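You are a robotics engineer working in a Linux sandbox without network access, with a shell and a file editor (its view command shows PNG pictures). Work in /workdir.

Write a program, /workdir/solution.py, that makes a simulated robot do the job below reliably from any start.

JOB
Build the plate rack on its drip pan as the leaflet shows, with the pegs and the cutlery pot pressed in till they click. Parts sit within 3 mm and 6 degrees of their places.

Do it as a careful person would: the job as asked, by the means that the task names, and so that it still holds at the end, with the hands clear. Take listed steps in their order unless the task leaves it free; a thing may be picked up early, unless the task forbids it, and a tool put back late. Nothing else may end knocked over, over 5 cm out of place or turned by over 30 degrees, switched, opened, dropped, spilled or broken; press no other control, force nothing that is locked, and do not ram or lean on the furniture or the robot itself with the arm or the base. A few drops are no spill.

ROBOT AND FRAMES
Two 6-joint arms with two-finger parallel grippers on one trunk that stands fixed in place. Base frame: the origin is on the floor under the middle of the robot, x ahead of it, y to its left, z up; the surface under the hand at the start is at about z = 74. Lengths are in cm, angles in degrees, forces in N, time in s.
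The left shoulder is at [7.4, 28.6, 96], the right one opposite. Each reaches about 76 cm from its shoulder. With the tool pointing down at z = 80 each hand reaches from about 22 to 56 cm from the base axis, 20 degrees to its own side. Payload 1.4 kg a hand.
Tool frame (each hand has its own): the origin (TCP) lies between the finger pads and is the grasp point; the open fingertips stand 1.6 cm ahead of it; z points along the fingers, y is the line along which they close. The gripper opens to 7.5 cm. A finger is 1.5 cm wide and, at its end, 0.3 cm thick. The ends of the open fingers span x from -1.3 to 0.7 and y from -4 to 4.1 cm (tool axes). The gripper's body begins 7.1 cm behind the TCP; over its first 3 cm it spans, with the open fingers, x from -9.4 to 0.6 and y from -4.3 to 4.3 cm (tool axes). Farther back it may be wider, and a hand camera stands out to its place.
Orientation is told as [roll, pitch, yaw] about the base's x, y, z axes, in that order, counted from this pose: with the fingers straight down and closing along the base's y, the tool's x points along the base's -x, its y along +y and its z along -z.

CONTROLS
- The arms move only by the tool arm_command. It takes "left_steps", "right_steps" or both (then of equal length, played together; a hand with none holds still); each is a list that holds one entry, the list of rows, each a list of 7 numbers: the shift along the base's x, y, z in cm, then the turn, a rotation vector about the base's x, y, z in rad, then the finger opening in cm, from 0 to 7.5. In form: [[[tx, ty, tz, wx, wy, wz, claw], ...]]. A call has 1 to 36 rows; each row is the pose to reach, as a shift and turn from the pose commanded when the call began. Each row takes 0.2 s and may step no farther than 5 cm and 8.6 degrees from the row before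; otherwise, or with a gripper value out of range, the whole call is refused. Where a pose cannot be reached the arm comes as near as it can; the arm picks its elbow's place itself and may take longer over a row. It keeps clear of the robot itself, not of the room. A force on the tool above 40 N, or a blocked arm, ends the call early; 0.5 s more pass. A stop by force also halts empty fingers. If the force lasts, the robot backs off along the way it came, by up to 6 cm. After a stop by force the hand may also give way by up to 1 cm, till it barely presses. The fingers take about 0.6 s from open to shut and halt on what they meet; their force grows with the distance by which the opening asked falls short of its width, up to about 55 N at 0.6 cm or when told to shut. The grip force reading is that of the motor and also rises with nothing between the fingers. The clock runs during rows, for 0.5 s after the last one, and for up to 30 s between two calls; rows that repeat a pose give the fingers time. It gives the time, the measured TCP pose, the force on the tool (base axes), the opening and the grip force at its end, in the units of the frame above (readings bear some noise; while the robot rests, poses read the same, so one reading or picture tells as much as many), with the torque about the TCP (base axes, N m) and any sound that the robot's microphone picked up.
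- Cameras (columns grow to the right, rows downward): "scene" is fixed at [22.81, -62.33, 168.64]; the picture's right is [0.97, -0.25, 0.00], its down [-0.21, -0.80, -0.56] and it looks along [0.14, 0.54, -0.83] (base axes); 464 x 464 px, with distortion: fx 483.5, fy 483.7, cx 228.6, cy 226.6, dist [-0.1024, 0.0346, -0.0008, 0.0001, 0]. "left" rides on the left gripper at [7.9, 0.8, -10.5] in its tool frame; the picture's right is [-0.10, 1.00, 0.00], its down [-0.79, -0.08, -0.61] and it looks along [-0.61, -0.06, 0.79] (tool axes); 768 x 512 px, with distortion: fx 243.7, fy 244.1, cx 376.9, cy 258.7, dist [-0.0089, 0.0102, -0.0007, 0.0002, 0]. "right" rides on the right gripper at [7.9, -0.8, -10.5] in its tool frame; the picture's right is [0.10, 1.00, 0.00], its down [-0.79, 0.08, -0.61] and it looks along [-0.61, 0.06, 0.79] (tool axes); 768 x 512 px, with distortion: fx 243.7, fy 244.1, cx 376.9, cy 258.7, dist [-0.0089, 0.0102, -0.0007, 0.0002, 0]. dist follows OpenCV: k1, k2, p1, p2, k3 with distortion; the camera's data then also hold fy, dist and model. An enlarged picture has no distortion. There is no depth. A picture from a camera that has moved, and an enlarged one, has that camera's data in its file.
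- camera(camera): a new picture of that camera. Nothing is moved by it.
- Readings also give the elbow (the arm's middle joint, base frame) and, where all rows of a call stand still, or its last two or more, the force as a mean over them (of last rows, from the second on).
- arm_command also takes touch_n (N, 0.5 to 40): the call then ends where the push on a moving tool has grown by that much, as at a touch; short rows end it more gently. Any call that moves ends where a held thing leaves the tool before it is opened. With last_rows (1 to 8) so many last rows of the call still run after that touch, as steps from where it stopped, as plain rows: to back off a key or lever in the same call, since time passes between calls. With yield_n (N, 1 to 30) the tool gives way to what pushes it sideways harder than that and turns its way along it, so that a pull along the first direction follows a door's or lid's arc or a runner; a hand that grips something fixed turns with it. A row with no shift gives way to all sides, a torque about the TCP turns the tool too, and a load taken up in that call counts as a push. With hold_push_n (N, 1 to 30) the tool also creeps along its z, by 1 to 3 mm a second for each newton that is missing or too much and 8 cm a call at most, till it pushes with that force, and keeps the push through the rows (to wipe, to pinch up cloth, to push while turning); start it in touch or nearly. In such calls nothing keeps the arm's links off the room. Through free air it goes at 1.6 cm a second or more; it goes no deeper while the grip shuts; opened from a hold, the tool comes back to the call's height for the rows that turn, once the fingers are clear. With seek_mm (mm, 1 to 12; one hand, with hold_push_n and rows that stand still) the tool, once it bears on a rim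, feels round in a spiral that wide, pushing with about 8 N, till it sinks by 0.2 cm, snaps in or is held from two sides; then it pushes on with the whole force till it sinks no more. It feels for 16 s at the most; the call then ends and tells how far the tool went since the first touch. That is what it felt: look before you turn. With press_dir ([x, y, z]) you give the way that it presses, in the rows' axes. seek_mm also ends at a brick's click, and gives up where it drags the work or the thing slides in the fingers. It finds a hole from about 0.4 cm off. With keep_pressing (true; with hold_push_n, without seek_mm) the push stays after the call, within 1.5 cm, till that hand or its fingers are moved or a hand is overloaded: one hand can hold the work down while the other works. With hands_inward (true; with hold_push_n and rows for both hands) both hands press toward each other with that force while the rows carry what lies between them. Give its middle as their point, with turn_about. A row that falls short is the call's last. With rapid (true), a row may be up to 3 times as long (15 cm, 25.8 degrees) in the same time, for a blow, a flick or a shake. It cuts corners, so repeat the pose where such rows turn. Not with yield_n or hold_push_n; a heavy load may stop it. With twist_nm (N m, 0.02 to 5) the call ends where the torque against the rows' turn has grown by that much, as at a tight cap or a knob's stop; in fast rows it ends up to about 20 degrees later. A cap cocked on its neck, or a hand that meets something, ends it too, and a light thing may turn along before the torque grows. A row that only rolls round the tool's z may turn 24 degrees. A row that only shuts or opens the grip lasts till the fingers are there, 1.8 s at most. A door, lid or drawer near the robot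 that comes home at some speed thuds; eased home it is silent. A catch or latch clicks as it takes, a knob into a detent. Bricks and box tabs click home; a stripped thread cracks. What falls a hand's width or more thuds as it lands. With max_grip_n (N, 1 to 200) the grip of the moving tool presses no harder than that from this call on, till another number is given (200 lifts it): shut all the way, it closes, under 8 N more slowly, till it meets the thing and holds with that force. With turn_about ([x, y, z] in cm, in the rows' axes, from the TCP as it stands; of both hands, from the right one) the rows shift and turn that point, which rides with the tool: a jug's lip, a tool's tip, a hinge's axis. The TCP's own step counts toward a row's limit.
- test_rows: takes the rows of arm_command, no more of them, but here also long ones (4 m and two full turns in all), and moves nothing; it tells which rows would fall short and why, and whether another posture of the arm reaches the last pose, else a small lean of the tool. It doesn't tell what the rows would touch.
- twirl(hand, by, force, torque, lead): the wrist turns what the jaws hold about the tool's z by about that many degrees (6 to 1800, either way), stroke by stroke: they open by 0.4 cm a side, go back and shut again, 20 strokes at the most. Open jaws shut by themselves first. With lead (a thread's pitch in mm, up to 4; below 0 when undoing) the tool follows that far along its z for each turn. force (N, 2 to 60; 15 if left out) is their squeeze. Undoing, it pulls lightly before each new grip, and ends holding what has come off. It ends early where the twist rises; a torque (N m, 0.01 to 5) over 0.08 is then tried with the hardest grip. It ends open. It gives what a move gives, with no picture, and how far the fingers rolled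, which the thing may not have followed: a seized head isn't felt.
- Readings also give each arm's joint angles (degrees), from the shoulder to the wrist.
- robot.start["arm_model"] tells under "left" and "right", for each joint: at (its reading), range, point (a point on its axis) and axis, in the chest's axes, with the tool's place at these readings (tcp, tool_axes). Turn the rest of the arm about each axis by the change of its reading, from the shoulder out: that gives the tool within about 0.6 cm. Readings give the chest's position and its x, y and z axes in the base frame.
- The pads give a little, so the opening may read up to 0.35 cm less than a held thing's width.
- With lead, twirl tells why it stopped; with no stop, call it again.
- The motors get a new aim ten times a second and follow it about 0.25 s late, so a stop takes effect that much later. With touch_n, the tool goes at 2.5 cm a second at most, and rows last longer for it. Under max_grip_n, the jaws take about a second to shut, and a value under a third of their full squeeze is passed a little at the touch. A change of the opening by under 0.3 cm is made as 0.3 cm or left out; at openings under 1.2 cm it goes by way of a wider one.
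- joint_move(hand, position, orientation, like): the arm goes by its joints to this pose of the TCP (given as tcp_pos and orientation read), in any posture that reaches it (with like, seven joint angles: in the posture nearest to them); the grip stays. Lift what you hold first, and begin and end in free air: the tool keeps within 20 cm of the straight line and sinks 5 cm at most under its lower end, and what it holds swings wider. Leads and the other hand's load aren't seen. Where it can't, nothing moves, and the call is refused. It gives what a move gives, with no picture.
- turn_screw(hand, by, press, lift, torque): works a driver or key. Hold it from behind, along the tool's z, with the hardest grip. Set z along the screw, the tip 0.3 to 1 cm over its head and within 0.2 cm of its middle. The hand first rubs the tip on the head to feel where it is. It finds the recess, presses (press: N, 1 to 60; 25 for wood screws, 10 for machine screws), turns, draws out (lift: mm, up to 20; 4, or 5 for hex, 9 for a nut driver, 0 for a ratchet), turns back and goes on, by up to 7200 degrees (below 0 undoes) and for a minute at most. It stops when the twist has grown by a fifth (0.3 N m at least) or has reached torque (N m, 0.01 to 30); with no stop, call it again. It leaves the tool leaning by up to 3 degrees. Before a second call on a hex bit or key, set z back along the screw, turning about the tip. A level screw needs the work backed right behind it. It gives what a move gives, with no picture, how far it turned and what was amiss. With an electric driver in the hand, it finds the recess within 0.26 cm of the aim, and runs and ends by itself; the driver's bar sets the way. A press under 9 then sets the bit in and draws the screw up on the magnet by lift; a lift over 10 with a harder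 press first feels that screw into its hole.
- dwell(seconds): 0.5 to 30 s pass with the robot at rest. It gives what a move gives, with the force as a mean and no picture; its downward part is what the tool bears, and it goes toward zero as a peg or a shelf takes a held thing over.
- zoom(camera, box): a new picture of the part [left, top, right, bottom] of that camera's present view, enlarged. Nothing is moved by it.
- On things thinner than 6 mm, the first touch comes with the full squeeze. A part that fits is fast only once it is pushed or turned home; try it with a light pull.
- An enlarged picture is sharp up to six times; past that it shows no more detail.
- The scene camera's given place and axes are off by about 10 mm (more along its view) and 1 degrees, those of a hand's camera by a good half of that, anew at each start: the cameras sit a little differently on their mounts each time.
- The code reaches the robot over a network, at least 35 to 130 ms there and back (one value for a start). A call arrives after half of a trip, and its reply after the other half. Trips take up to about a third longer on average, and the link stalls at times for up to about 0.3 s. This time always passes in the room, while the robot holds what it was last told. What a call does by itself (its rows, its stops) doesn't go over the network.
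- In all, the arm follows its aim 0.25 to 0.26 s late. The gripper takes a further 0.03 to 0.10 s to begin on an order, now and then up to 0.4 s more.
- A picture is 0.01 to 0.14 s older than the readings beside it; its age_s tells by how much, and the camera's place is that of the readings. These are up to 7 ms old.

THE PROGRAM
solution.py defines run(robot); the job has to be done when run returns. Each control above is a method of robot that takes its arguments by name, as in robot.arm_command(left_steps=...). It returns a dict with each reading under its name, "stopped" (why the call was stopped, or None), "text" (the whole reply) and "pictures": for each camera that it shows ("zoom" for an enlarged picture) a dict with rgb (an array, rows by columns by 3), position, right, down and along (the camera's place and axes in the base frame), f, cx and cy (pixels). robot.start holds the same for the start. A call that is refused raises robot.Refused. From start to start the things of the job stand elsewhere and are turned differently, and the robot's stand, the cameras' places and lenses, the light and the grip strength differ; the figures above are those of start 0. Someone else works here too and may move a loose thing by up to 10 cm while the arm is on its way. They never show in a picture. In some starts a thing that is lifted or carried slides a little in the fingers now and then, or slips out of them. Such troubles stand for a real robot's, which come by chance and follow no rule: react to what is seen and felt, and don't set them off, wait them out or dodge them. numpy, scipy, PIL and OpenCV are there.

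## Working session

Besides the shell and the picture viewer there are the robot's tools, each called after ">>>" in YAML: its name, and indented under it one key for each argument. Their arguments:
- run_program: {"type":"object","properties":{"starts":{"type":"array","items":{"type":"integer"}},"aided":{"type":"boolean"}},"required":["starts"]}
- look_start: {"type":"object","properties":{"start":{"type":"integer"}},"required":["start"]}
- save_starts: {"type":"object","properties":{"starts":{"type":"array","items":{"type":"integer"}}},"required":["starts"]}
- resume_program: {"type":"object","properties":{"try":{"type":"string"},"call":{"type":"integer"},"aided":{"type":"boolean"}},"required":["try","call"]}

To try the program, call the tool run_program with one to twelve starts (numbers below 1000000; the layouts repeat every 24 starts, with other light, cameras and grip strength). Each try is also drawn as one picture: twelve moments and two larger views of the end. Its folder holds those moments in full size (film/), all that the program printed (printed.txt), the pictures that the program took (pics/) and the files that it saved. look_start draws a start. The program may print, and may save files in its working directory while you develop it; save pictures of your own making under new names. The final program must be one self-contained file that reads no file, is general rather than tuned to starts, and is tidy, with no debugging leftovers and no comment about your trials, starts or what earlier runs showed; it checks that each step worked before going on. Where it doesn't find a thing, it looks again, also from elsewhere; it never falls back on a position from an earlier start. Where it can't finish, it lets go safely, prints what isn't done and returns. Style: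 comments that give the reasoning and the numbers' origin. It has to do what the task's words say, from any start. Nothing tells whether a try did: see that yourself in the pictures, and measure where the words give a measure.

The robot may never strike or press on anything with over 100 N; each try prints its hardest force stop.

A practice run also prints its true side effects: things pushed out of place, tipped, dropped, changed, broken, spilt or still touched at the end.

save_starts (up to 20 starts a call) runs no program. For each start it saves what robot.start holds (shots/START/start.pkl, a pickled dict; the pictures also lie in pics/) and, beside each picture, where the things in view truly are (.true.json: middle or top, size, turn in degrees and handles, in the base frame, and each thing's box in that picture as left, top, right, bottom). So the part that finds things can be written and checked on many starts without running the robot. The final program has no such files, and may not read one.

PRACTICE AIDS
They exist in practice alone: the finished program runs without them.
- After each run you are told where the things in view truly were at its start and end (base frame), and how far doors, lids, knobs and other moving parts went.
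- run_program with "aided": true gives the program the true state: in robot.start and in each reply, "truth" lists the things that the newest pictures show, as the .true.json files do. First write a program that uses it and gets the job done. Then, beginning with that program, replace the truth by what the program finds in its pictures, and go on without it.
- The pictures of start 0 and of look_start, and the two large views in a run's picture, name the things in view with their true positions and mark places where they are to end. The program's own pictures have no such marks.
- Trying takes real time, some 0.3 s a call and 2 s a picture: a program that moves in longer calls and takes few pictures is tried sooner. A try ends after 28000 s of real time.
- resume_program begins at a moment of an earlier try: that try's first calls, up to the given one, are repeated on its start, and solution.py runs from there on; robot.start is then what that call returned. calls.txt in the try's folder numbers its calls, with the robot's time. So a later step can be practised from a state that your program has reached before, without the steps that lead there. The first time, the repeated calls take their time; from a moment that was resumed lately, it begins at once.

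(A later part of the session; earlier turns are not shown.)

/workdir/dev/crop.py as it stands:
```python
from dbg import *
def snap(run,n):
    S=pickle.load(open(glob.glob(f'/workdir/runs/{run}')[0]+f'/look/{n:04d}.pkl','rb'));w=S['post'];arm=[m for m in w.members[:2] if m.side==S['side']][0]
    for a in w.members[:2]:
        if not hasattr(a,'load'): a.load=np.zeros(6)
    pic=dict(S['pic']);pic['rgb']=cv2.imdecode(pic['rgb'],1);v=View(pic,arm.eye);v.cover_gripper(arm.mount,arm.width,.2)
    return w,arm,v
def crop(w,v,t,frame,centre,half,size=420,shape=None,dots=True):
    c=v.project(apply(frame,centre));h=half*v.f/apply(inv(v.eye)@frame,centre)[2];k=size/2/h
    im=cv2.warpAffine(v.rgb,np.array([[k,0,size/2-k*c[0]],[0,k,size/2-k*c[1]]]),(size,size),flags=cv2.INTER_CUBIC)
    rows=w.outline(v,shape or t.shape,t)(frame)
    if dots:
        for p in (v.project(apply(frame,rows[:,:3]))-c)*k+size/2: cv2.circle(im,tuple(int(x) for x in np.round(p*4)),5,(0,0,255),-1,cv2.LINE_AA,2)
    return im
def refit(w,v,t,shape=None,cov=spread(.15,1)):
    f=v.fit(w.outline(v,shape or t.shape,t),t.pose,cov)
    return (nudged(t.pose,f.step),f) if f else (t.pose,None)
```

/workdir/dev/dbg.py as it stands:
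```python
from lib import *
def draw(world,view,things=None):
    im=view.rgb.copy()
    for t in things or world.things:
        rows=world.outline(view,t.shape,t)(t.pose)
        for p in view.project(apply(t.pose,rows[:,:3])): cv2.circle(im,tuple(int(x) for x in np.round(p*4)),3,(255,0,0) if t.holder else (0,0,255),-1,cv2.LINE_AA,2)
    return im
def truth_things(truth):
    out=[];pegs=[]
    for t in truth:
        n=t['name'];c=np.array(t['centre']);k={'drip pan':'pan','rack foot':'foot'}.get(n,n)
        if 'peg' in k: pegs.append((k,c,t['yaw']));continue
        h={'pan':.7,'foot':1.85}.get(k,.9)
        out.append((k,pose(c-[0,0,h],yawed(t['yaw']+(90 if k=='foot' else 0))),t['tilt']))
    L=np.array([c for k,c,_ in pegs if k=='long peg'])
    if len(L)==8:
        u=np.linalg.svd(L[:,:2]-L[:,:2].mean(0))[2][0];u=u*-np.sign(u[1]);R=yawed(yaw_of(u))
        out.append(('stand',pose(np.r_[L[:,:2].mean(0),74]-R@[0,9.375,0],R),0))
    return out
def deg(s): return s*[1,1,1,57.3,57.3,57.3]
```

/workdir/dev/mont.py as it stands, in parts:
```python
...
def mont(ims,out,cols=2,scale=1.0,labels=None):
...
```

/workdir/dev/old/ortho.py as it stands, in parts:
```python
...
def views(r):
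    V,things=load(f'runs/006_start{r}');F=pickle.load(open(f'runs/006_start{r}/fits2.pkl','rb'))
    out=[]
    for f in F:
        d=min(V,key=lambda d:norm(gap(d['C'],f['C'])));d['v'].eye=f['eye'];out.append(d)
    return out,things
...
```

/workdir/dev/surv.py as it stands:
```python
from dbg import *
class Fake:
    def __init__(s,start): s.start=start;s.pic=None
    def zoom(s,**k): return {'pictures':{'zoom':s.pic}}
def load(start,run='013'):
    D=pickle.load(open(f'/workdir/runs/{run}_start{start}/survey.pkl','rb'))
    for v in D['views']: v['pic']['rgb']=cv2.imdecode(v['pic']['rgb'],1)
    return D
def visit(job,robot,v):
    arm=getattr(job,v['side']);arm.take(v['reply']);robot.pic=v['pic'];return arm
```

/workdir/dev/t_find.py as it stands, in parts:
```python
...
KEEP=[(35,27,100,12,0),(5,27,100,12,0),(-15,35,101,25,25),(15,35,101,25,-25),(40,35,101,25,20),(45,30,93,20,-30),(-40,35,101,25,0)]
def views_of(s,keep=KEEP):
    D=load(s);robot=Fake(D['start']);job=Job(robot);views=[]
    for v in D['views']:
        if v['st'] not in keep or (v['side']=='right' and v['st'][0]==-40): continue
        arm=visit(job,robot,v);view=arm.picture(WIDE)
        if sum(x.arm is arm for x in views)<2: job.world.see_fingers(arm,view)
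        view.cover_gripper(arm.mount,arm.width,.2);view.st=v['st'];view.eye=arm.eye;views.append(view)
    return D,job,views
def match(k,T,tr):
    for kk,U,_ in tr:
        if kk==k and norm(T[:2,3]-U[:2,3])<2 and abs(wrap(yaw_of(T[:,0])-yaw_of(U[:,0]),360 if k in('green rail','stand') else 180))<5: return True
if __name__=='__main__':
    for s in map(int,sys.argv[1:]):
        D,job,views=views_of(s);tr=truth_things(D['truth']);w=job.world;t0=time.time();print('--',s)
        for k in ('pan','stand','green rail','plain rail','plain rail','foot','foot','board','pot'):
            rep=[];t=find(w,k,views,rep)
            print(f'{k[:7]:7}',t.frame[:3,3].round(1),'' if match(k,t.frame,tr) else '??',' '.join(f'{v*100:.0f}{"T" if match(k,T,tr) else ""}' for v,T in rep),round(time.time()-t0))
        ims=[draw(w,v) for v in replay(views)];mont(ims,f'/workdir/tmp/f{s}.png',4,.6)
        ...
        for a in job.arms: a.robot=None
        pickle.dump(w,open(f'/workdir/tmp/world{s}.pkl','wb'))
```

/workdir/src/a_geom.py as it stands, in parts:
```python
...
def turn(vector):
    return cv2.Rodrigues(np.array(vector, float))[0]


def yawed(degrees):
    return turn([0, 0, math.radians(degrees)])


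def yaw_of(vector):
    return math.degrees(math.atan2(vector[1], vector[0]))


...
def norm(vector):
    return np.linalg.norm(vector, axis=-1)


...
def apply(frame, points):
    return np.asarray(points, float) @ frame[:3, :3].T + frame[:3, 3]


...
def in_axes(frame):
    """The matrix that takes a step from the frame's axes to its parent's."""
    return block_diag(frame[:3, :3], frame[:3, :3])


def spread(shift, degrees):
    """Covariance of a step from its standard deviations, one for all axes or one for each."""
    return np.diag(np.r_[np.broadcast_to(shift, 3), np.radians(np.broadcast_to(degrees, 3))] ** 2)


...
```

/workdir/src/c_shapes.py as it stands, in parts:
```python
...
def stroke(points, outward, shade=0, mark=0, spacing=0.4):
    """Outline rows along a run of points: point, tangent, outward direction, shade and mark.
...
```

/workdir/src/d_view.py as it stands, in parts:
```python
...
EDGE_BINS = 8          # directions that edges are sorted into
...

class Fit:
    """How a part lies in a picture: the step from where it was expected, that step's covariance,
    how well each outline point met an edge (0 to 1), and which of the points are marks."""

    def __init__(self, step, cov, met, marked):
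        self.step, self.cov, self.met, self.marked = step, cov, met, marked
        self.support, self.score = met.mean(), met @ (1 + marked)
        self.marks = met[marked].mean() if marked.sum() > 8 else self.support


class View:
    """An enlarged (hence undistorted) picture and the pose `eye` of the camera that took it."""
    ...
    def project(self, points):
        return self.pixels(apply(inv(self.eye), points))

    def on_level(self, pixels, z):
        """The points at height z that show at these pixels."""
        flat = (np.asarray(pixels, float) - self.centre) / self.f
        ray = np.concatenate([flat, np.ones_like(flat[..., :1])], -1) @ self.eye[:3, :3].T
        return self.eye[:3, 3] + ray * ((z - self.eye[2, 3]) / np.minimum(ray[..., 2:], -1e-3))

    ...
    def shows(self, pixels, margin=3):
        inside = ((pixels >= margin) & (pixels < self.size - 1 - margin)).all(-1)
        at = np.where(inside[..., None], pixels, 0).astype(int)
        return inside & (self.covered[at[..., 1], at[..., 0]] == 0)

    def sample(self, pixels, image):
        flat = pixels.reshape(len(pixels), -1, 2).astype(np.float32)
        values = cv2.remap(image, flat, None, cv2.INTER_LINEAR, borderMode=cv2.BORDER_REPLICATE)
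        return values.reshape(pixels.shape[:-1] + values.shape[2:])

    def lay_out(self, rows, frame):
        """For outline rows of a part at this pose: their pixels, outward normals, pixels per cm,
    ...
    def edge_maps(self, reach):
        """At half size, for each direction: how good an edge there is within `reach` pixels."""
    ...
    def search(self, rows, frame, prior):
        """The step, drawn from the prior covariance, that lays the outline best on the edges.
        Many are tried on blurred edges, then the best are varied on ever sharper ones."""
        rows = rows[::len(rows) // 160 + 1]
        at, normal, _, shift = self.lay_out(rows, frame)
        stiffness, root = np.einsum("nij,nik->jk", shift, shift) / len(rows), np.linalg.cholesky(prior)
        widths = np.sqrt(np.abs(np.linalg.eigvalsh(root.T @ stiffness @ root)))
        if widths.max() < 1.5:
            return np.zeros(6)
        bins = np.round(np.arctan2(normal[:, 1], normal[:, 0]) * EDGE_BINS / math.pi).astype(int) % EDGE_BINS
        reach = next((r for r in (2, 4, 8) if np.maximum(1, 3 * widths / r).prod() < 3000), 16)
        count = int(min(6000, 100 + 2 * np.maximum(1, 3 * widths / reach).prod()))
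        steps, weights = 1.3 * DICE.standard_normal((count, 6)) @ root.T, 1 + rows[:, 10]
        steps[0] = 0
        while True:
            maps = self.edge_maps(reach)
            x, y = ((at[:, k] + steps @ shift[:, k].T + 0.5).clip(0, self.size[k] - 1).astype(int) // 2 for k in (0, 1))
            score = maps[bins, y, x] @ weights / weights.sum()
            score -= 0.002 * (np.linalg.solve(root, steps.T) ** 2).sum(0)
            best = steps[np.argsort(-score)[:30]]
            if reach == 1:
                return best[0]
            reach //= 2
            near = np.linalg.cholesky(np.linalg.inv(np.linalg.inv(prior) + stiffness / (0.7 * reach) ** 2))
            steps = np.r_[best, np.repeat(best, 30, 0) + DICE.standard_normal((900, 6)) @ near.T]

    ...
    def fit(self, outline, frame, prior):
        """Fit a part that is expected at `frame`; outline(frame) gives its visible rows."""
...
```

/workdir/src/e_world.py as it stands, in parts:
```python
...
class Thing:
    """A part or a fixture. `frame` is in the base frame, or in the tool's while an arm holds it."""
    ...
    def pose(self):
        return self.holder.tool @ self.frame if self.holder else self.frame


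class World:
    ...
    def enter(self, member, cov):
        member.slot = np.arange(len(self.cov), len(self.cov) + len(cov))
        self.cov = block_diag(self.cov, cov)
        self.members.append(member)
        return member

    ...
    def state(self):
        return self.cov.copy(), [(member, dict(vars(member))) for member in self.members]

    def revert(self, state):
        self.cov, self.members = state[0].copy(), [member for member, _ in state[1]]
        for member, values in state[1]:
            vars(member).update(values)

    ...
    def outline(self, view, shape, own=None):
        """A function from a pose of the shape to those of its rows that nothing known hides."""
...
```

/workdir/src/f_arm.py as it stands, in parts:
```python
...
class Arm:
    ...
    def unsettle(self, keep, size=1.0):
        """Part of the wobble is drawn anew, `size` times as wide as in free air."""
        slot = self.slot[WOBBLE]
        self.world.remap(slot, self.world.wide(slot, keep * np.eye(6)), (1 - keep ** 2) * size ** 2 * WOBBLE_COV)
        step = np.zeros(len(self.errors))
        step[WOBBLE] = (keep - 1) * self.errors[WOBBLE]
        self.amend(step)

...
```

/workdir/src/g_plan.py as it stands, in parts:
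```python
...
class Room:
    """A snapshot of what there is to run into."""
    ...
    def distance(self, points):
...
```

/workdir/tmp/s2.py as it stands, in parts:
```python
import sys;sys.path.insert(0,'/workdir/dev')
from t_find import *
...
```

View /workdir/tmp/a.png

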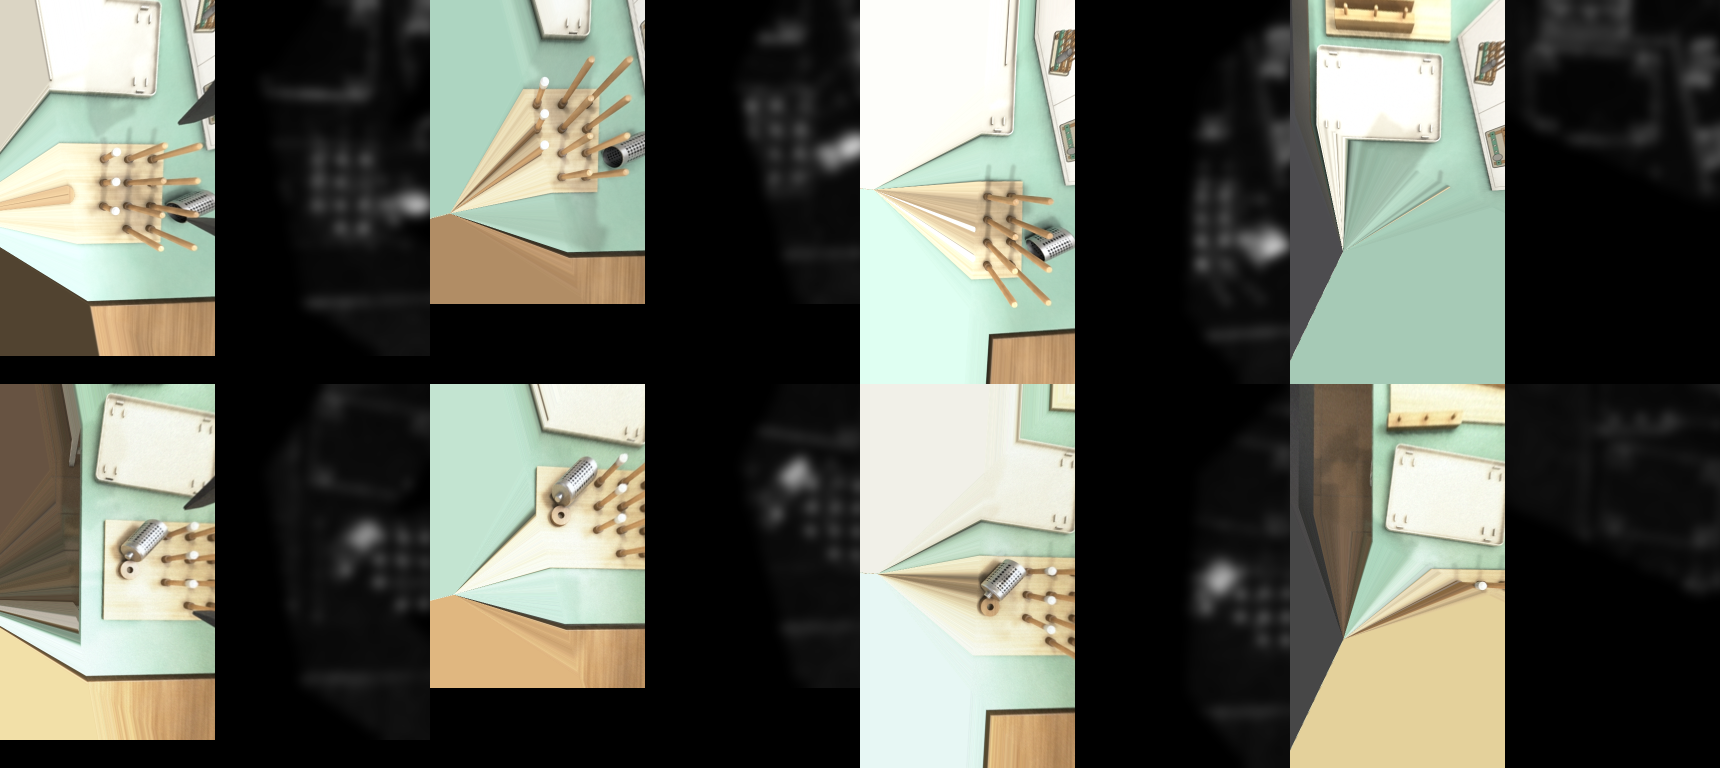

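```bash
cd /workdir && cat > src/i_find.py <<'E'


# ---------------------------------------------------------------------------------------------
# Finding a thing whose place is unknown
# ---------------------------------------------------------------------------------------------

TABLE_LOW, TABLE_HIGH = np.array([8, -70]), np.array([82, 86])  # all that the arms can get at
PLAN_LEVEL, PLAN_SCALE = TABLE_Z + 1.8, 8  # plans are drawn for the height of a rail, at 8 pixels a cm
ON_SOMETHING = TABLE_Z + 0.4               # midway between the table and a board
CONVINCING = 0.45                          # things rate 0.55 to 0.8 where they are, and under 0.4 elsewhere


class Look:
    """What a kind of thing is sought by: its resting pose and how unsure that is (in its own axes),
    the outline that shows from above at one height, and the turns that this outline cannot tell."""

    def __init__(self, rest, cov, rows, turns=(0,), sweep=180):
        self.rest, self.cov, self.rows, self.turns, self.sweep = rest, cov, rows, turns, sweep


def top_rows(kind, z):
    rows = SHAPES[kind].outline(np.array([0, 0, 1000.0]))
    return rows[(abs(rows[:, 2] - z) < 0.01) & (abs(rows[:, 5]) < 0.1)]


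def lying(radius, length):
    """A round part on its side, with its axis along x."""
    return pose((-length / 2, 0, ON_SOMETHING + radius), turn([0, math.pi / 2, 0]))


def peg_look(length):
    rows = [stroke([(0, side * PEG_RADIUS, 0), (0, side * PEG_RADIUS, length)], (0, side, 0)) for side in (-1, 1)]
    rows += [stroke([(0, -0.5, z), (0, 0.5, z)], (0, 0, z), spacing=0.2) for z in (-0.6, length)]
    return Look(lying(PEG_RADIUS, length), spread((1.5, 0.5, 0.8), (3, 6, 0.1)), np.vstack(rows), (0, 180))


FLAT = spread((0.6, 0.6, 0.02), (0.02, 0.02, 2))
LOOKS = {
    "pan": Look(pose(TABLE_Z * UP), FLAT, top_rows("pan", PAN_RIM)),
    "stand": Look(pose(TABLE_Z * UP), FLAT, top_rows("stand", BOARD[2]), sweep=360),
    "board": Look(pose(TABLE_Z * UP), FLAT, top_rows("board", BOARD[2])),
    "foot": Look(pose(ON_SOMETHING * UP), spread(0.5, (10, 2, 2)), top_rows("foot", FOOT[2])),
    "plain rail": Look(pose(ON_SOMETHING * UP), spread(0.5, (6, 2, 2)), top_rows("plain rail", RAIL[2])),
    "green rail": Look(pose(ON_SOMETHING * UP), spread(0.5, (6, 2, 2)), top_rows("plain rail", RAIL[2]), (0, 180)),
    "pot": Look(lying(POT_RADIUS, POT_HEIGHT), spread((0.4, 0.8, 0.8), (12, 3, 0.1)), None, range(0, 360, 30)),
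    **{kind: peg_look(height) for kind, height in PEG_HEIGHT.items()},
}


def plan_of(view, things):
    """The view as from a camera in the same place that looks straight down, so that a flat outline
    looks alike wherever it lies. The known things are masked, except the flat ones that others lie on."""
    foot = view.eye[:2, 3]
    low, high = np.maximum(TABLE_LOW, foot.round() - 48), np.minimum(TABLE_HIGH, foot.round() + 48)
    x, y = np.meshgrid(np.arange(low[0], high[0], 1 / PLAN_SCALE), np.arange(high[1], low[1], -1 / PLAN_SCALE))
    pixels = view.project(np.dstack([x, y, 0 * x + PLAN_LEVEL]))
    plan = View({"rgb": view.sample(pixels, view.rgb), "f": PLAN_SCALE * (view.eye[2, 3] - PLAN_LEVEL),
                 "cx": PLAN_SCALE * (foot[0] - low[0]), "cy": PLAN_SCALE * (high[1] - foot[1])},
                pose(view.eye[:3, 3], np.diag([1, -1, -1])))
    plan.faint, plan.covered = view.faint, np.uint8(~view.shows(pixels))
    corners = np.array(list(itertools.product((-1, 1), repeat=3)))
    for thing in things:
        for middle, half in zip(thing.shape.middles, thing.shape.halves):
            points = apply(thing.pose, middle + corners * (half + 0.15))
            if half[2] > 0.5 and points[:, 2].max() < view.eye[2, 3] - 3:
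                cv2.fillConvexPoly(plan.covered, cv2.convexHull(plan.project(points).astype(np.int32)), 1)
    return plan


def outline_scores(look, plan, yaws):
    """How well the outline meets edges, for each yaw and every fourth pixel. What is masked gets
    the score of plain clutter, so that a thing is neither lost nor made up there."""
    maps, pad, clutter = plan.edge_maps(4), 25 * PLAN_SCALE // 2, 0.25
    height, width = maps.shape[1:]
    maps = np.pad(np.where(plan.covered[::2, ::2], np.float32(clutter), maps), ((0, 0), (pad, pad), (pad, pad)),
                  constant_values=clutter)
    rows = look.rows[::len(look.rows) // 110 + 1]
    scores = np.zeros((len(yaws), height // 2, width // 2), np.float32)
    for score, yaw in zip(scores, yaws):
        at, normal, _, _ = plan.lay_out(rows, pose((*plan.eye[:2, 3], 0), yawed(yaw)) @ look.rest)
        for layer, (x, y) in zip(edge_bins(normal), np.round((at - plan.centre) / 2).astype(int).clip(-pad, pad) + pad):
            score += maps[layer, y:y + height:2, x:x + width:2]
    return scores / len(rows)


def dot_scores(plan):
    """How thickly small dark dots lie, for every fourth pixel: the pot is known by its holes."""
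    light = cv2.GaussianBlur(plan.lab[..., 0], (0, 0), 0.7)
    xx, yy, xy = (cv2.Sobel(light, -1, *order, scale=0.25) for order in ((2, 0), (0, 2), (1, 1)))
    hollow = np.maximum(0, (xx + yy) / 2 - np.hypot((xx - yy) / 2, xy)) ** 2 * (plan.covered == 0)
    return cv2.GaussianBlur(hollow / (hollow + 4), (0, 0), 1.5 * PLAN_SCALE)[None, ::4, ::4]


def sightings(look, plan, count):
    """The best few spots in the plan, as scores and poses on the floor."""
    yaws = np.arange(0, look.sweep, 3.0)
    scores = dot_scores(plan) if look.rows is None else outline_scores(look, plan, yaws)
    level = apply(look.rest, (0, 0, 0) if look.rows is None else look.rows[0, :3])[2]
    peaks = np.argwhere(scores == ndimage.maximum_filter(scores, (7, 5, 5), mode="wrap"))
    return [(scores[k, y, x], pose((*plan.on_level((4 * x + 0.5, 4 * y + 0.5), level)[:2], 0), yawed(yaws[k])))
            for k, y, x in peaks[np.argsort(-scores[tuple(peaks.T)])[:count]]]


def replay(views):
    """Each view in turn, while its arm is thought of as being where it took it."""
    for view in views:
        arm, now = view.arm, view.arm.q
        arm.q = view.q
        arm.unsettle(0)
        view.eye = arm.eye
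        yield view
        arm.q = now
        arm.unsettle(0)


def is_green(thing, view):
    """By the hue of its top: bare wood has 70 to 100 degrees in Lab, the green rail about 175."""
    pixels = view.project(apply(thing.frame, np.linspace((-13, 0.9, RAIL[2]), (13, 0.9, RAIL[2]), 40)))
    shown = view.shows(pixels)
    return shown.any() and yaw_of(np.median(view.sample(pixels[:, None], view.lab)[shown, 0, 1:], 0) @ yawed(45)[:2, :2]) % 360 > 90


def rating(world, thing, views):
    """Fit the thing in the first view and, if it shows there, in the rest. Tells how well its
    outline and its marks meet edges; a thing of which little shows rates lower."""
    if not all([world.see(thing, view.arm, view) for view in replay(views[:1])]):
        return 0
    if "rail" in thing.kind and is_green(thing, views[0]) != ("green" in thing.kind):
        return 0
    fits = [thing.last_fit]
    for view in replay(views[1:]):
        world.see(thing, view.arm, view)
        fits += [thing.last_fit] if thing.last_fit else []
    others = Room([(other.shape, other.pose) for other in world.things if other is not thing])
    if others.distance(apply(thing.frame, 0.6 * thing.shape.middles[:1]))[0] < -0.1:
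        return 0
    met, marked = np.concatenate([fit.met for fit in fits]), np.concatenate([fit.marked for fit in fits])
    marked = marked if marked.any() else ~marked
    return math.sqrt(met.sum() / (len(met) + 30) * met[marked].sum() / (marked.sum() + 10))


def candidates(world, look, views):
    """Distinct spots, the likeliest first, each with the views, led by the one that shows it."""
    seen = [(score, spot, view) for view in replay(views) for score, spot in sightings(look, plan_of(view, world.things), 5)]
    taken = []
    for _, spot, view in sorted(seen, key=lambda sighting: -sighting[0]):
        if sum(norm(spot[:2, 3] - other[:2, 3]) < 2.5 and abs(spot[:2, 0] @ other[:2, 1]) < 0.12 for other in taken) < 2:
            taken.append(spot)
            yield spot, [view] + [other for other in views if other is not view]


def find(world, kind, views, report=None):
    """Enter the thing of this kind that the views show best and return it, or None."""
    look, before, best = LOOKS[kind], world.state(), (CONVINCING, None, None)
    for count, (spot, order) in enumerate(itertools.islice(candidates(world, look, views), 12), 1):
        for yaw in look.turns:
            frame = spot @ pose(rotation=yawed(yaw)) @ look.rest
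            thing = world.enter(Thing(kind, frame), in_axes(frame) @ look.cov @ in_axes(frame).T + spread((0.5, 0.5, 0), 0))
            value = rating(world, thing, order)
            if report is not None:
                report.append((value, thing.frame))
            if value > best[0]:
                best = (value, thing, world.state())
            world.revert(before)
        if best[1] and count * len(look.turns) >= 6:
            break
    world.revert(best[2] or before)
    return best[1]
E
python - <<'E'
p='src/d_view.py';s=open(p).read()
s=s.replace("""        bins = np.round(np.arctan2(normal[:, 1], normal[:, 0]) * EDGE_BINS / math.pi).astype(int) % EDGE_BINS
""","""        bins = edge_bins(normal)
""")
s=s.replace("class Fit:","""def edge_bins(normals):
    return np.round(np.arctan2(normals[:, 1], normals[:, 0]) * EDGE_BINS / math.pi).astype(int) % EDGE_BINS


class Fit:""")
open(p,'w').write(s)
p='dev/t_find.py';s=open(p).read()
s=s.replace("""print(f'{k[:7]:7}',t.frame[:3,3].round(1),'' if match(k,t.frame,tr) else '??',' '.join(f'{v*100:.0f}{"T" if match(k,T,tr) else ""}' for v,T in rep),round(time.time()-t0))""",
"""print(f'{k[:7]:7}',t and (k in('board','pot') and np.r_[t.frame[:3,3].round(1),round(yaw_of(t.frame[:,2 if k=='pot' else 0]))] if False else '' if match(k,t.frame,tr) else np.r_[t.frame[:3,3].round(1),round(yaw_of(t.frame[:,2 if k=='pot' else 0]))]),' '.join(f'{v*100:.0f}{"T" if match(k,T,tr) else ""}' for v,T in rep if v),'|',round(time.time()-t0))""")
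open(p,'w').write(s)
E
export OMP_NUM_THREADS=1 OPENBLAS_NUM_THREADS=1; (python dev/t_find.py 0 1 2 3 4 5 > tmp/o1 2>&1 & python dev/t_find.py 6 7 8 9 10 11 > tmp/o2 2>&1; wait; cat tmp/o1 tmp/o2)
```

```text
-- 0
pan      77T 77T 71T 77T 77T 73T | 5
stand    60T 60T 46 | 13
green r  55 70T | 16
plain r  74T 74T 61T 49 | 21
plain r  72T 37 | 25
foot     64T 64T 53T 63T 64T 31 | 29
foot     47T 64T 32 29 38 | 34
board   [35.9 32.7 74.  90. ] 76 76 | 39
pot     [  62.2  -32.7   76.4 -158. ] 10 34 29 36 35 33 36 58 34 | 41
-- 1
pan      70T 70T 70T 57 47 30 | 4
stand    55T 55T 35 | 13
green r  71T 54 | 17
plain r  66T 72T 55 71T 66T 61 | 21
plain r  66T 56 46 66T 46 | 25
foot     58T 44T 32 58T | 30
foot     45T 39 | 34
board   [42.  43.8 74.  91. ] 69 70 | 38
pot     None 26 29 41 37 31 31 44 30 27 16 19 30 30 31 25 14 32 31 29 30 22 33 28 29 15 11 22 29 26 | 46
-- 2
pan      73T 73T 73T 73T 71T 52 | 5
stand    61T 61T 44 37 44 | 16
green r  50 71T | 20
plain r  67T 72T 72T 68T 47 53 | 24
plain r  67T 68T 55 46 46 55 | 28
foot     49T 60T 38 | 31
foot     50T | 35
board   [38.9 41.9 74.  93. ] 70 70 | 39
pot     None 43 43 15 18 28 32 29 28 22 20 31 14 7 31 28 36 33 44 19 37 34 23 18 18 17 21 16 27 20 25 28 | 47
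-- 3
pan      69T 70T 69T 69T 64T | 4
stand    57T 57T 43 43 | 13
green r  77T 60 | 17
plain r  73T 71T 50 71T 60 73T | 22
plain r  76T 76T 64 49 63 48 | 26
foot     36T 57T 57T 57T 59T | 31
foot     57T 57T 40 | 36
board   [44.7 38.7 74.  90. ] 67 68 | 41
pot     [ 48.3 -43.5  76.4   7. ] 47 47 34 31 23 36 | 43
-- 4
pan      77T 77T 73T 76T 44 48 | 5
stand    56T 56T 41 41 | 15
green r  67T 51 67T 51 | 19
plain r  69T 61T 51 52 62T 43 | 23
plain r  61T 62T 43 53 43 | 28
foot     50T 40T 26 | 32
foot     46T 27 | 36
board   [38.  46.9 74.  91. ] 69 | 41
pot     None 30 13 36 25 21 28 12 29 31 37 14 27 36 23 24 31 21 21 16 19 20 19 20 35 29 34 35 27 28 1 27 28 | 49
-- 5
pan      78T 78T 78T 78T 77T 72T | 5
stand    62T 62T 43 27 | 15
green r  79T 63 | 19
plain r  73T 72T 40 45 31 | 24
plain r  80T 48 32 | 28
foot     60T 60T | 32
foot     28 37 61T | 36
board   [32.7 38.3 74.  89. ] 44 40 76 | 41
pot     [ 23.9 -40.5  76.8  94. ] 25 31 21 26 21 32 29 30 16 0 21 34 30 32 30 24 23 22 21 29 28 32 30 33 36 25 29 12 26 37 50 23 48 | 49
-- 6
pan      68T 62T 68T 66T 32 48 | 4
stand    53T 53T | 12
green r  66T 49 66T | 16
plain r  57T 61T 42 45 52T 62T | 20
plain r  57T 57T 42 43 35 40 | 25
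foot     46T 40T 45T 38T 45T | 30
foot    None 37T 43T | 34
board   [50.6 38.7 74.  90. ] 53 | 39
pot     None 31 32 13 26 41 44 6 23 28 42 25 11 17 28 23 25 17 33 22 24 29 22 27 18 32 29 16 27 | 46
-- 7
pan      64T 67T 57 65T 69T 53 | 4
stand    53T 53T | 12
green r  67T 53 68T 53 | 16
plain r  68T 68T 68T 68T 46 51 | 21
plain r  68T 68T 53 52 | 25
foot     57T 55T 57T | 28
foot     40T 55T | 32
board   [50.5 37.8 74.  90. ] 38 40 39 64 | 37
pot     [ 41.3 -23.9  77.4  45. ] 32 45 45 26 17 45 47 23 22 | 39
-- 8
pan      64T 65T 53 63T 64T 54T | 5
stand    60T 60T 46 | 15
green r  78T 60 | 19
plain r  71T 73T 71T 73T 54 58 | 23
plain r  71T 70T 57 47 48 | 27
foot     41T 61T 58T 58T | 31
foot     61T 57T 43 55T | 35
board   None 40 42 39 35 | 41
pot     None 42 23 28 30 34 27 22 21 26 33 23 30 32 16 31 29 5 29 26 31 7 13 17 17 33 31 31 33 23 35 42 30 34 30 27 7 37 33 24 34 33 33 32 34 16 29 23 28 29 32 29 23 33 32 31 28 33 34 21 41 41 29 38 40 | 51
-- 9
pan      62T 70T 62T 48 25 | 4
stand    45T 53T 40 | 13
green r  63T 56 | 17
plain r  55T 55T 55T 55T 48 | 21
plain r  53T 54T 43 44 41 41 | 26
foot     41 56T 53T 49T | 30
foot     44T 46T 49T | 34
board   [ 53.6 -58.2  74.   90. ] 41 47 | 41
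pot     [ 44.7 -23.4  77.4 -77. ] 36 40 20 25 44 50 31 | 43
-- 10
pan      69T 72T 72T 69 67T | 4
stand    61T 61T | 12
green r  60 77T | 16
plain r  78T 76T 78T 61 59 62 | 21
plain r  78T 60 56 77T 53 | 26
foot     41T 55T 63T 55T | 31
foot     66T 58T 33 | 35
board   [40.5 28.7 74.  92. ] 44 42 70 46 | 40
pot     None 32 41 36 30 12 0 19 24 29 29 42 12 25 18 33 30 36 27 30 24 21 37 31 28 25 24 32 30 8 33 37 19 29 26 30 32 18 29 27 29 36 35 33 35 39 24 26 27 32 33 33 28 | 48
-- 11
pan      71T 70T 69T 71T 71T 58 | 5
stand    59T 61T 45 45 | 16
green r  79T 61 79T 61 | 20
plain r  75T 75T 76T 70T 48 40 | 25
plain r  75T 75T 48 50 47 50 | 29
foot     61T 61T 61T 61T | 33
foot     61T 61T 61T | 37
board   None 42 34 39 38 | 44
pot     None 26 24 30 31 24 21 25 19 14 45 33 27 26 29 26 6 26 38 37 34 24 27 28 24 35 23 34 31 29 28 36 32 33 18 33 34 35 30 32 33 35 36 17 32 38 30 37 16 3 32 34 30 0 32 | 55
```

```bash
cd /workdir && cat > tmp/s3.py <<'E'
import sys;sys.path.insert(0,'/workdir/dev')
from t_find import *
from crop import crop
def reload(s,keep=KEEP):
    D,job,views=views_of(s,keep);w=pickle.load(open(f'/workdir/tmp/world{s}.pkl','rb'));arms={a.side:a for a in w.members[:2]}
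    for v in views: v.arm=arms[v.arm.side]
    for t in w.things: t.shape=SHAPES[t.kind]
    return D,w,views
if __name__=='__main__':
    ims=[]
    for s in (7,0,5):
        D,w,views=reload(s);t=[t for t in w.things if t.kind=='pot'][0];c=[]
        for v in replay(views):
            p=v.project(apply(t.frame,(0,0,4)))
            if v.shows(p,30): c.append((norm(v.eye[:3,3]-t.frame[:3,3]),crop(w,v,t,t.frame,(0,0,4),7.5)))
        ims+=[im for _,im in sorted(c,key=lambda x:x[0])[:4]];ims+=[0*ims[0]]*(-len(ims)%4)
    mont(ims,'/workdir/tmp/a.png',4,1)
E
python tmp/s3.py
```

```text
(no output)
```

```bash
cd /workdir && ls -la . src dev tmp | head -120 && wc -l src/*.py dev/*.py
```

```text
.:
total 40
drwxr-xr-x  9 agent agent 4096 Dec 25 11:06 .
drwxr-xr-x 22 root  root  4096 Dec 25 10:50 ..
drwxr-xr-x  4 agent agent 4096 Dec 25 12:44 dev
drwxr-xr-x  2 agent agent 4096 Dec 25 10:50 pics
drwxr-xr-x 31 agent agent 4096 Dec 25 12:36 runs
drwxr-xr-x 14 agent agent 4096 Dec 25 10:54 shots
-rw-r--r--  1 agent agent 1102 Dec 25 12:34 solution.py
drwxr-xr-x  2 agent agent 4096 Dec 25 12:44 src
drwxr-xr-x  3 agent agent 4096 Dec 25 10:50 start0
drwxr-xr-x  3 agent agent 4096 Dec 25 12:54 tmp

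dev:
total 64
drwxr-xr-x 4 agent agent 4096 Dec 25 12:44 .
drwxr-xr-x 9 agent agent 4096 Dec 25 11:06 ..
drwxr-xr-x 2 agent agent 4096 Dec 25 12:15 __pycache__
-rw-r--r-- 1 agent agent  871 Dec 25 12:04 calls.py
-rw-r--r-- 1 agent agent 1070 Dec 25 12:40 crop.py
-rw-r--r-- 1 agent agent  998 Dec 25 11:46 dbg.py
-rw-r--r-- 1 agent agent 3684 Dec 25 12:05 exp_build1.py
-rw-r--r-- 1 agent agent 3252 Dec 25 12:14 exp_press1.py
-rw-r--r-- 1 agent agent 1102 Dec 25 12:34 exp_survey.py
-rw-r--r-- 1 agent agent 2360 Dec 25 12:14 harness.py
-rw-r--r-- 1 agent agent  261 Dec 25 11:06 lib.py
-rw-r--r-- 1 agent agent 1012 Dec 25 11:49 mont.py
drwxr-xr-x 3 agent agent 4096 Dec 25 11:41 old
-rw-r--r-- 1 agent agent 1638 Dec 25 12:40 scan.py
-rw-r--r-- 1 agent agent  434 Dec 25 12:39 surv.py
-rw-r--r-- 1 agent agent 1689 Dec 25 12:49 t_find.py

src:
total 96
drwxr-xr-x 2 agent agent  4096 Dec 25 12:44 .
drwxr-xr-x 9 agent agent  4096 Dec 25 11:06 ..
-rw-r--r-- 1 agent agent  3128 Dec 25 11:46 a_geom.py
-rw-r--r-- 1 agent agent  4949 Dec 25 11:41 b_kin.py
-rw-r--r-- 1 agent agent  9039 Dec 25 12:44 c_shapes.py
-rw-r--r-- 1 agent agent 10161 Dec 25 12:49 d_view.py
-rw-r--r-- 1 agent agent  7590 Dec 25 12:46 e_world.py
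-rw-r--r-- 1 agent agent  9088 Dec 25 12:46 f_arm.py
-rw-r--r-- 1 agent agent  5117 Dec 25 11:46 g_plan.py
-rw-r--r-- 1 agent agent  2936 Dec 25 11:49 h_grasp.py
-rw-r--r-- 1 agent agent  9040 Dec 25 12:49 i_find.py
-rw-r--r-- 1 agent agent  4830 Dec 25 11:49 j_job.py

tmp:
total 54436
drwxr-xr-x 3 agent agent    4096 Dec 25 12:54 .
drwxr-xr-x 9 agent agent    4096 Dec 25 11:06 ..
-rw-r--r-- 1 agent agent 2234345 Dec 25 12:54 a.png
-rw-r--r-- 1 agent agent    2160 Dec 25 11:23 b4.txt
-rw-r--r-- 1 agent agent     396 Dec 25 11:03 c.py
-rw-r--r-- 1 agent agent 2906585 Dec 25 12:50 f0.png
-rw-r--r-- 1 agent agent 3062609 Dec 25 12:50 f1.png
-rw-r--r-- 1 agent agent 2990500 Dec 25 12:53 f10.png
-rw-r--r-- 1 agent agent 3144394 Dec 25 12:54 f11.png
-rw-r--r-- 1 agent agent 2979162 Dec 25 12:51 f2.png
-rw-r--r-- 1 agent agent 3241290 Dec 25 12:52 f3.png
-rw-r--r-- 1 agent agent 3052442 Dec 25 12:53 f4.png
-rw-r--r-- 1 agent agent 2979333 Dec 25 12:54 f5.png
-rw-r--r-- 1 agent agent 3163746 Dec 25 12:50 f6.png
-rw-r--r-- 1 agent agent 3006529 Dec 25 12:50 f7.png
-rw-r--r-- 1 agent agent 3111909 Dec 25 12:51 f8.png
-rw-r--r-- 1 agent agent 2971894 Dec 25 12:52 f9.png
-rw-r--r-- 1 agent agent 9439569 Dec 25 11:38 fing.pkl
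drwxr-xr-x 2 agent agent    4096 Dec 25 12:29 j
-rw-r--r-- 1 agent agent     812 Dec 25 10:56 lay.py
-rw-r--r-- 1 agent agent    2068 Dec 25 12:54 o1
-rw-r--r-- 1 agent agent    2282 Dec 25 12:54 o2
-rw-r--r-- 1 agent agent     805 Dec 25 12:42 s1.py
-rw-r--r-- 1 agent agent     655 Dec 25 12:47 s2.py
-rw-r--r-- 1 agent agent     802 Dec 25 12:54 s3.py
-rw-r--r-- 1 agent agent 4013661 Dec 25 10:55 scenes.png
-rw-r--r-- 1 agent agent     200 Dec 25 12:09 t.py
-rw-r--r-- 1 agent agent  298765 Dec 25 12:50 world0.pkl
-rw-r--r-- 1 agent agent  270625 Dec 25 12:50 world1.pkl
-rw-r--r-- 1 agent agent  272881 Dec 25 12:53 world10.pkl
-rw-r--r-- 1 agent agent  254441 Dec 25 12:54 world11.pkl
-rw-r--r-- 1 agent agent  270341 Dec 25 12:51 world2.pkl
-rw-r--r-- 1 agent agent  299620 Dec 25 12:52 world3.pkl
-rw-r--r-- 1 agent agent  264904 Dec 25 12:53 world4.pkl
-rw-r--r-- 1 agent agent  297022 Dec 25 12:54 world5.pkl
-rw-r--r-- 1 agent agent  258780 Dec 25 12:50 world6.pkl
-rw-r--r-- 1 agent agent  296626 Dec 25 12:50 world7.pkl
-rw-r--r-- 1 agent agent  254842 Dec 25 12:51 world8.pkl
-rw-r--r-- 1 agent agent  292431 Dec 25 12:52 world9.pkl
  103 src/a_geom.py
   87 src/b_kin.py
  159 src/c_shapes.py
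  172 src/d_view.py
  155 src/e_world.py
  178 src/f_arm.py
   97 src/g_plan.py
   55 src/h_grasp.py
  168 src/i_find.py
  106 src/j_job.py
   13 dev/calls.py
   17 dev/crop.py
   20 dev/dbg.py
   59 dev/exp_build1.py
   49 dev/exp_press1.py
   16 dev/exp_survey.py
   44 dev/harness.py
    6 dev/lib.py
   18 dev/mont.py
   29 dev/scan.py
   10 dev/surv.py
   23 dev/t_find.py
 1584 total
```

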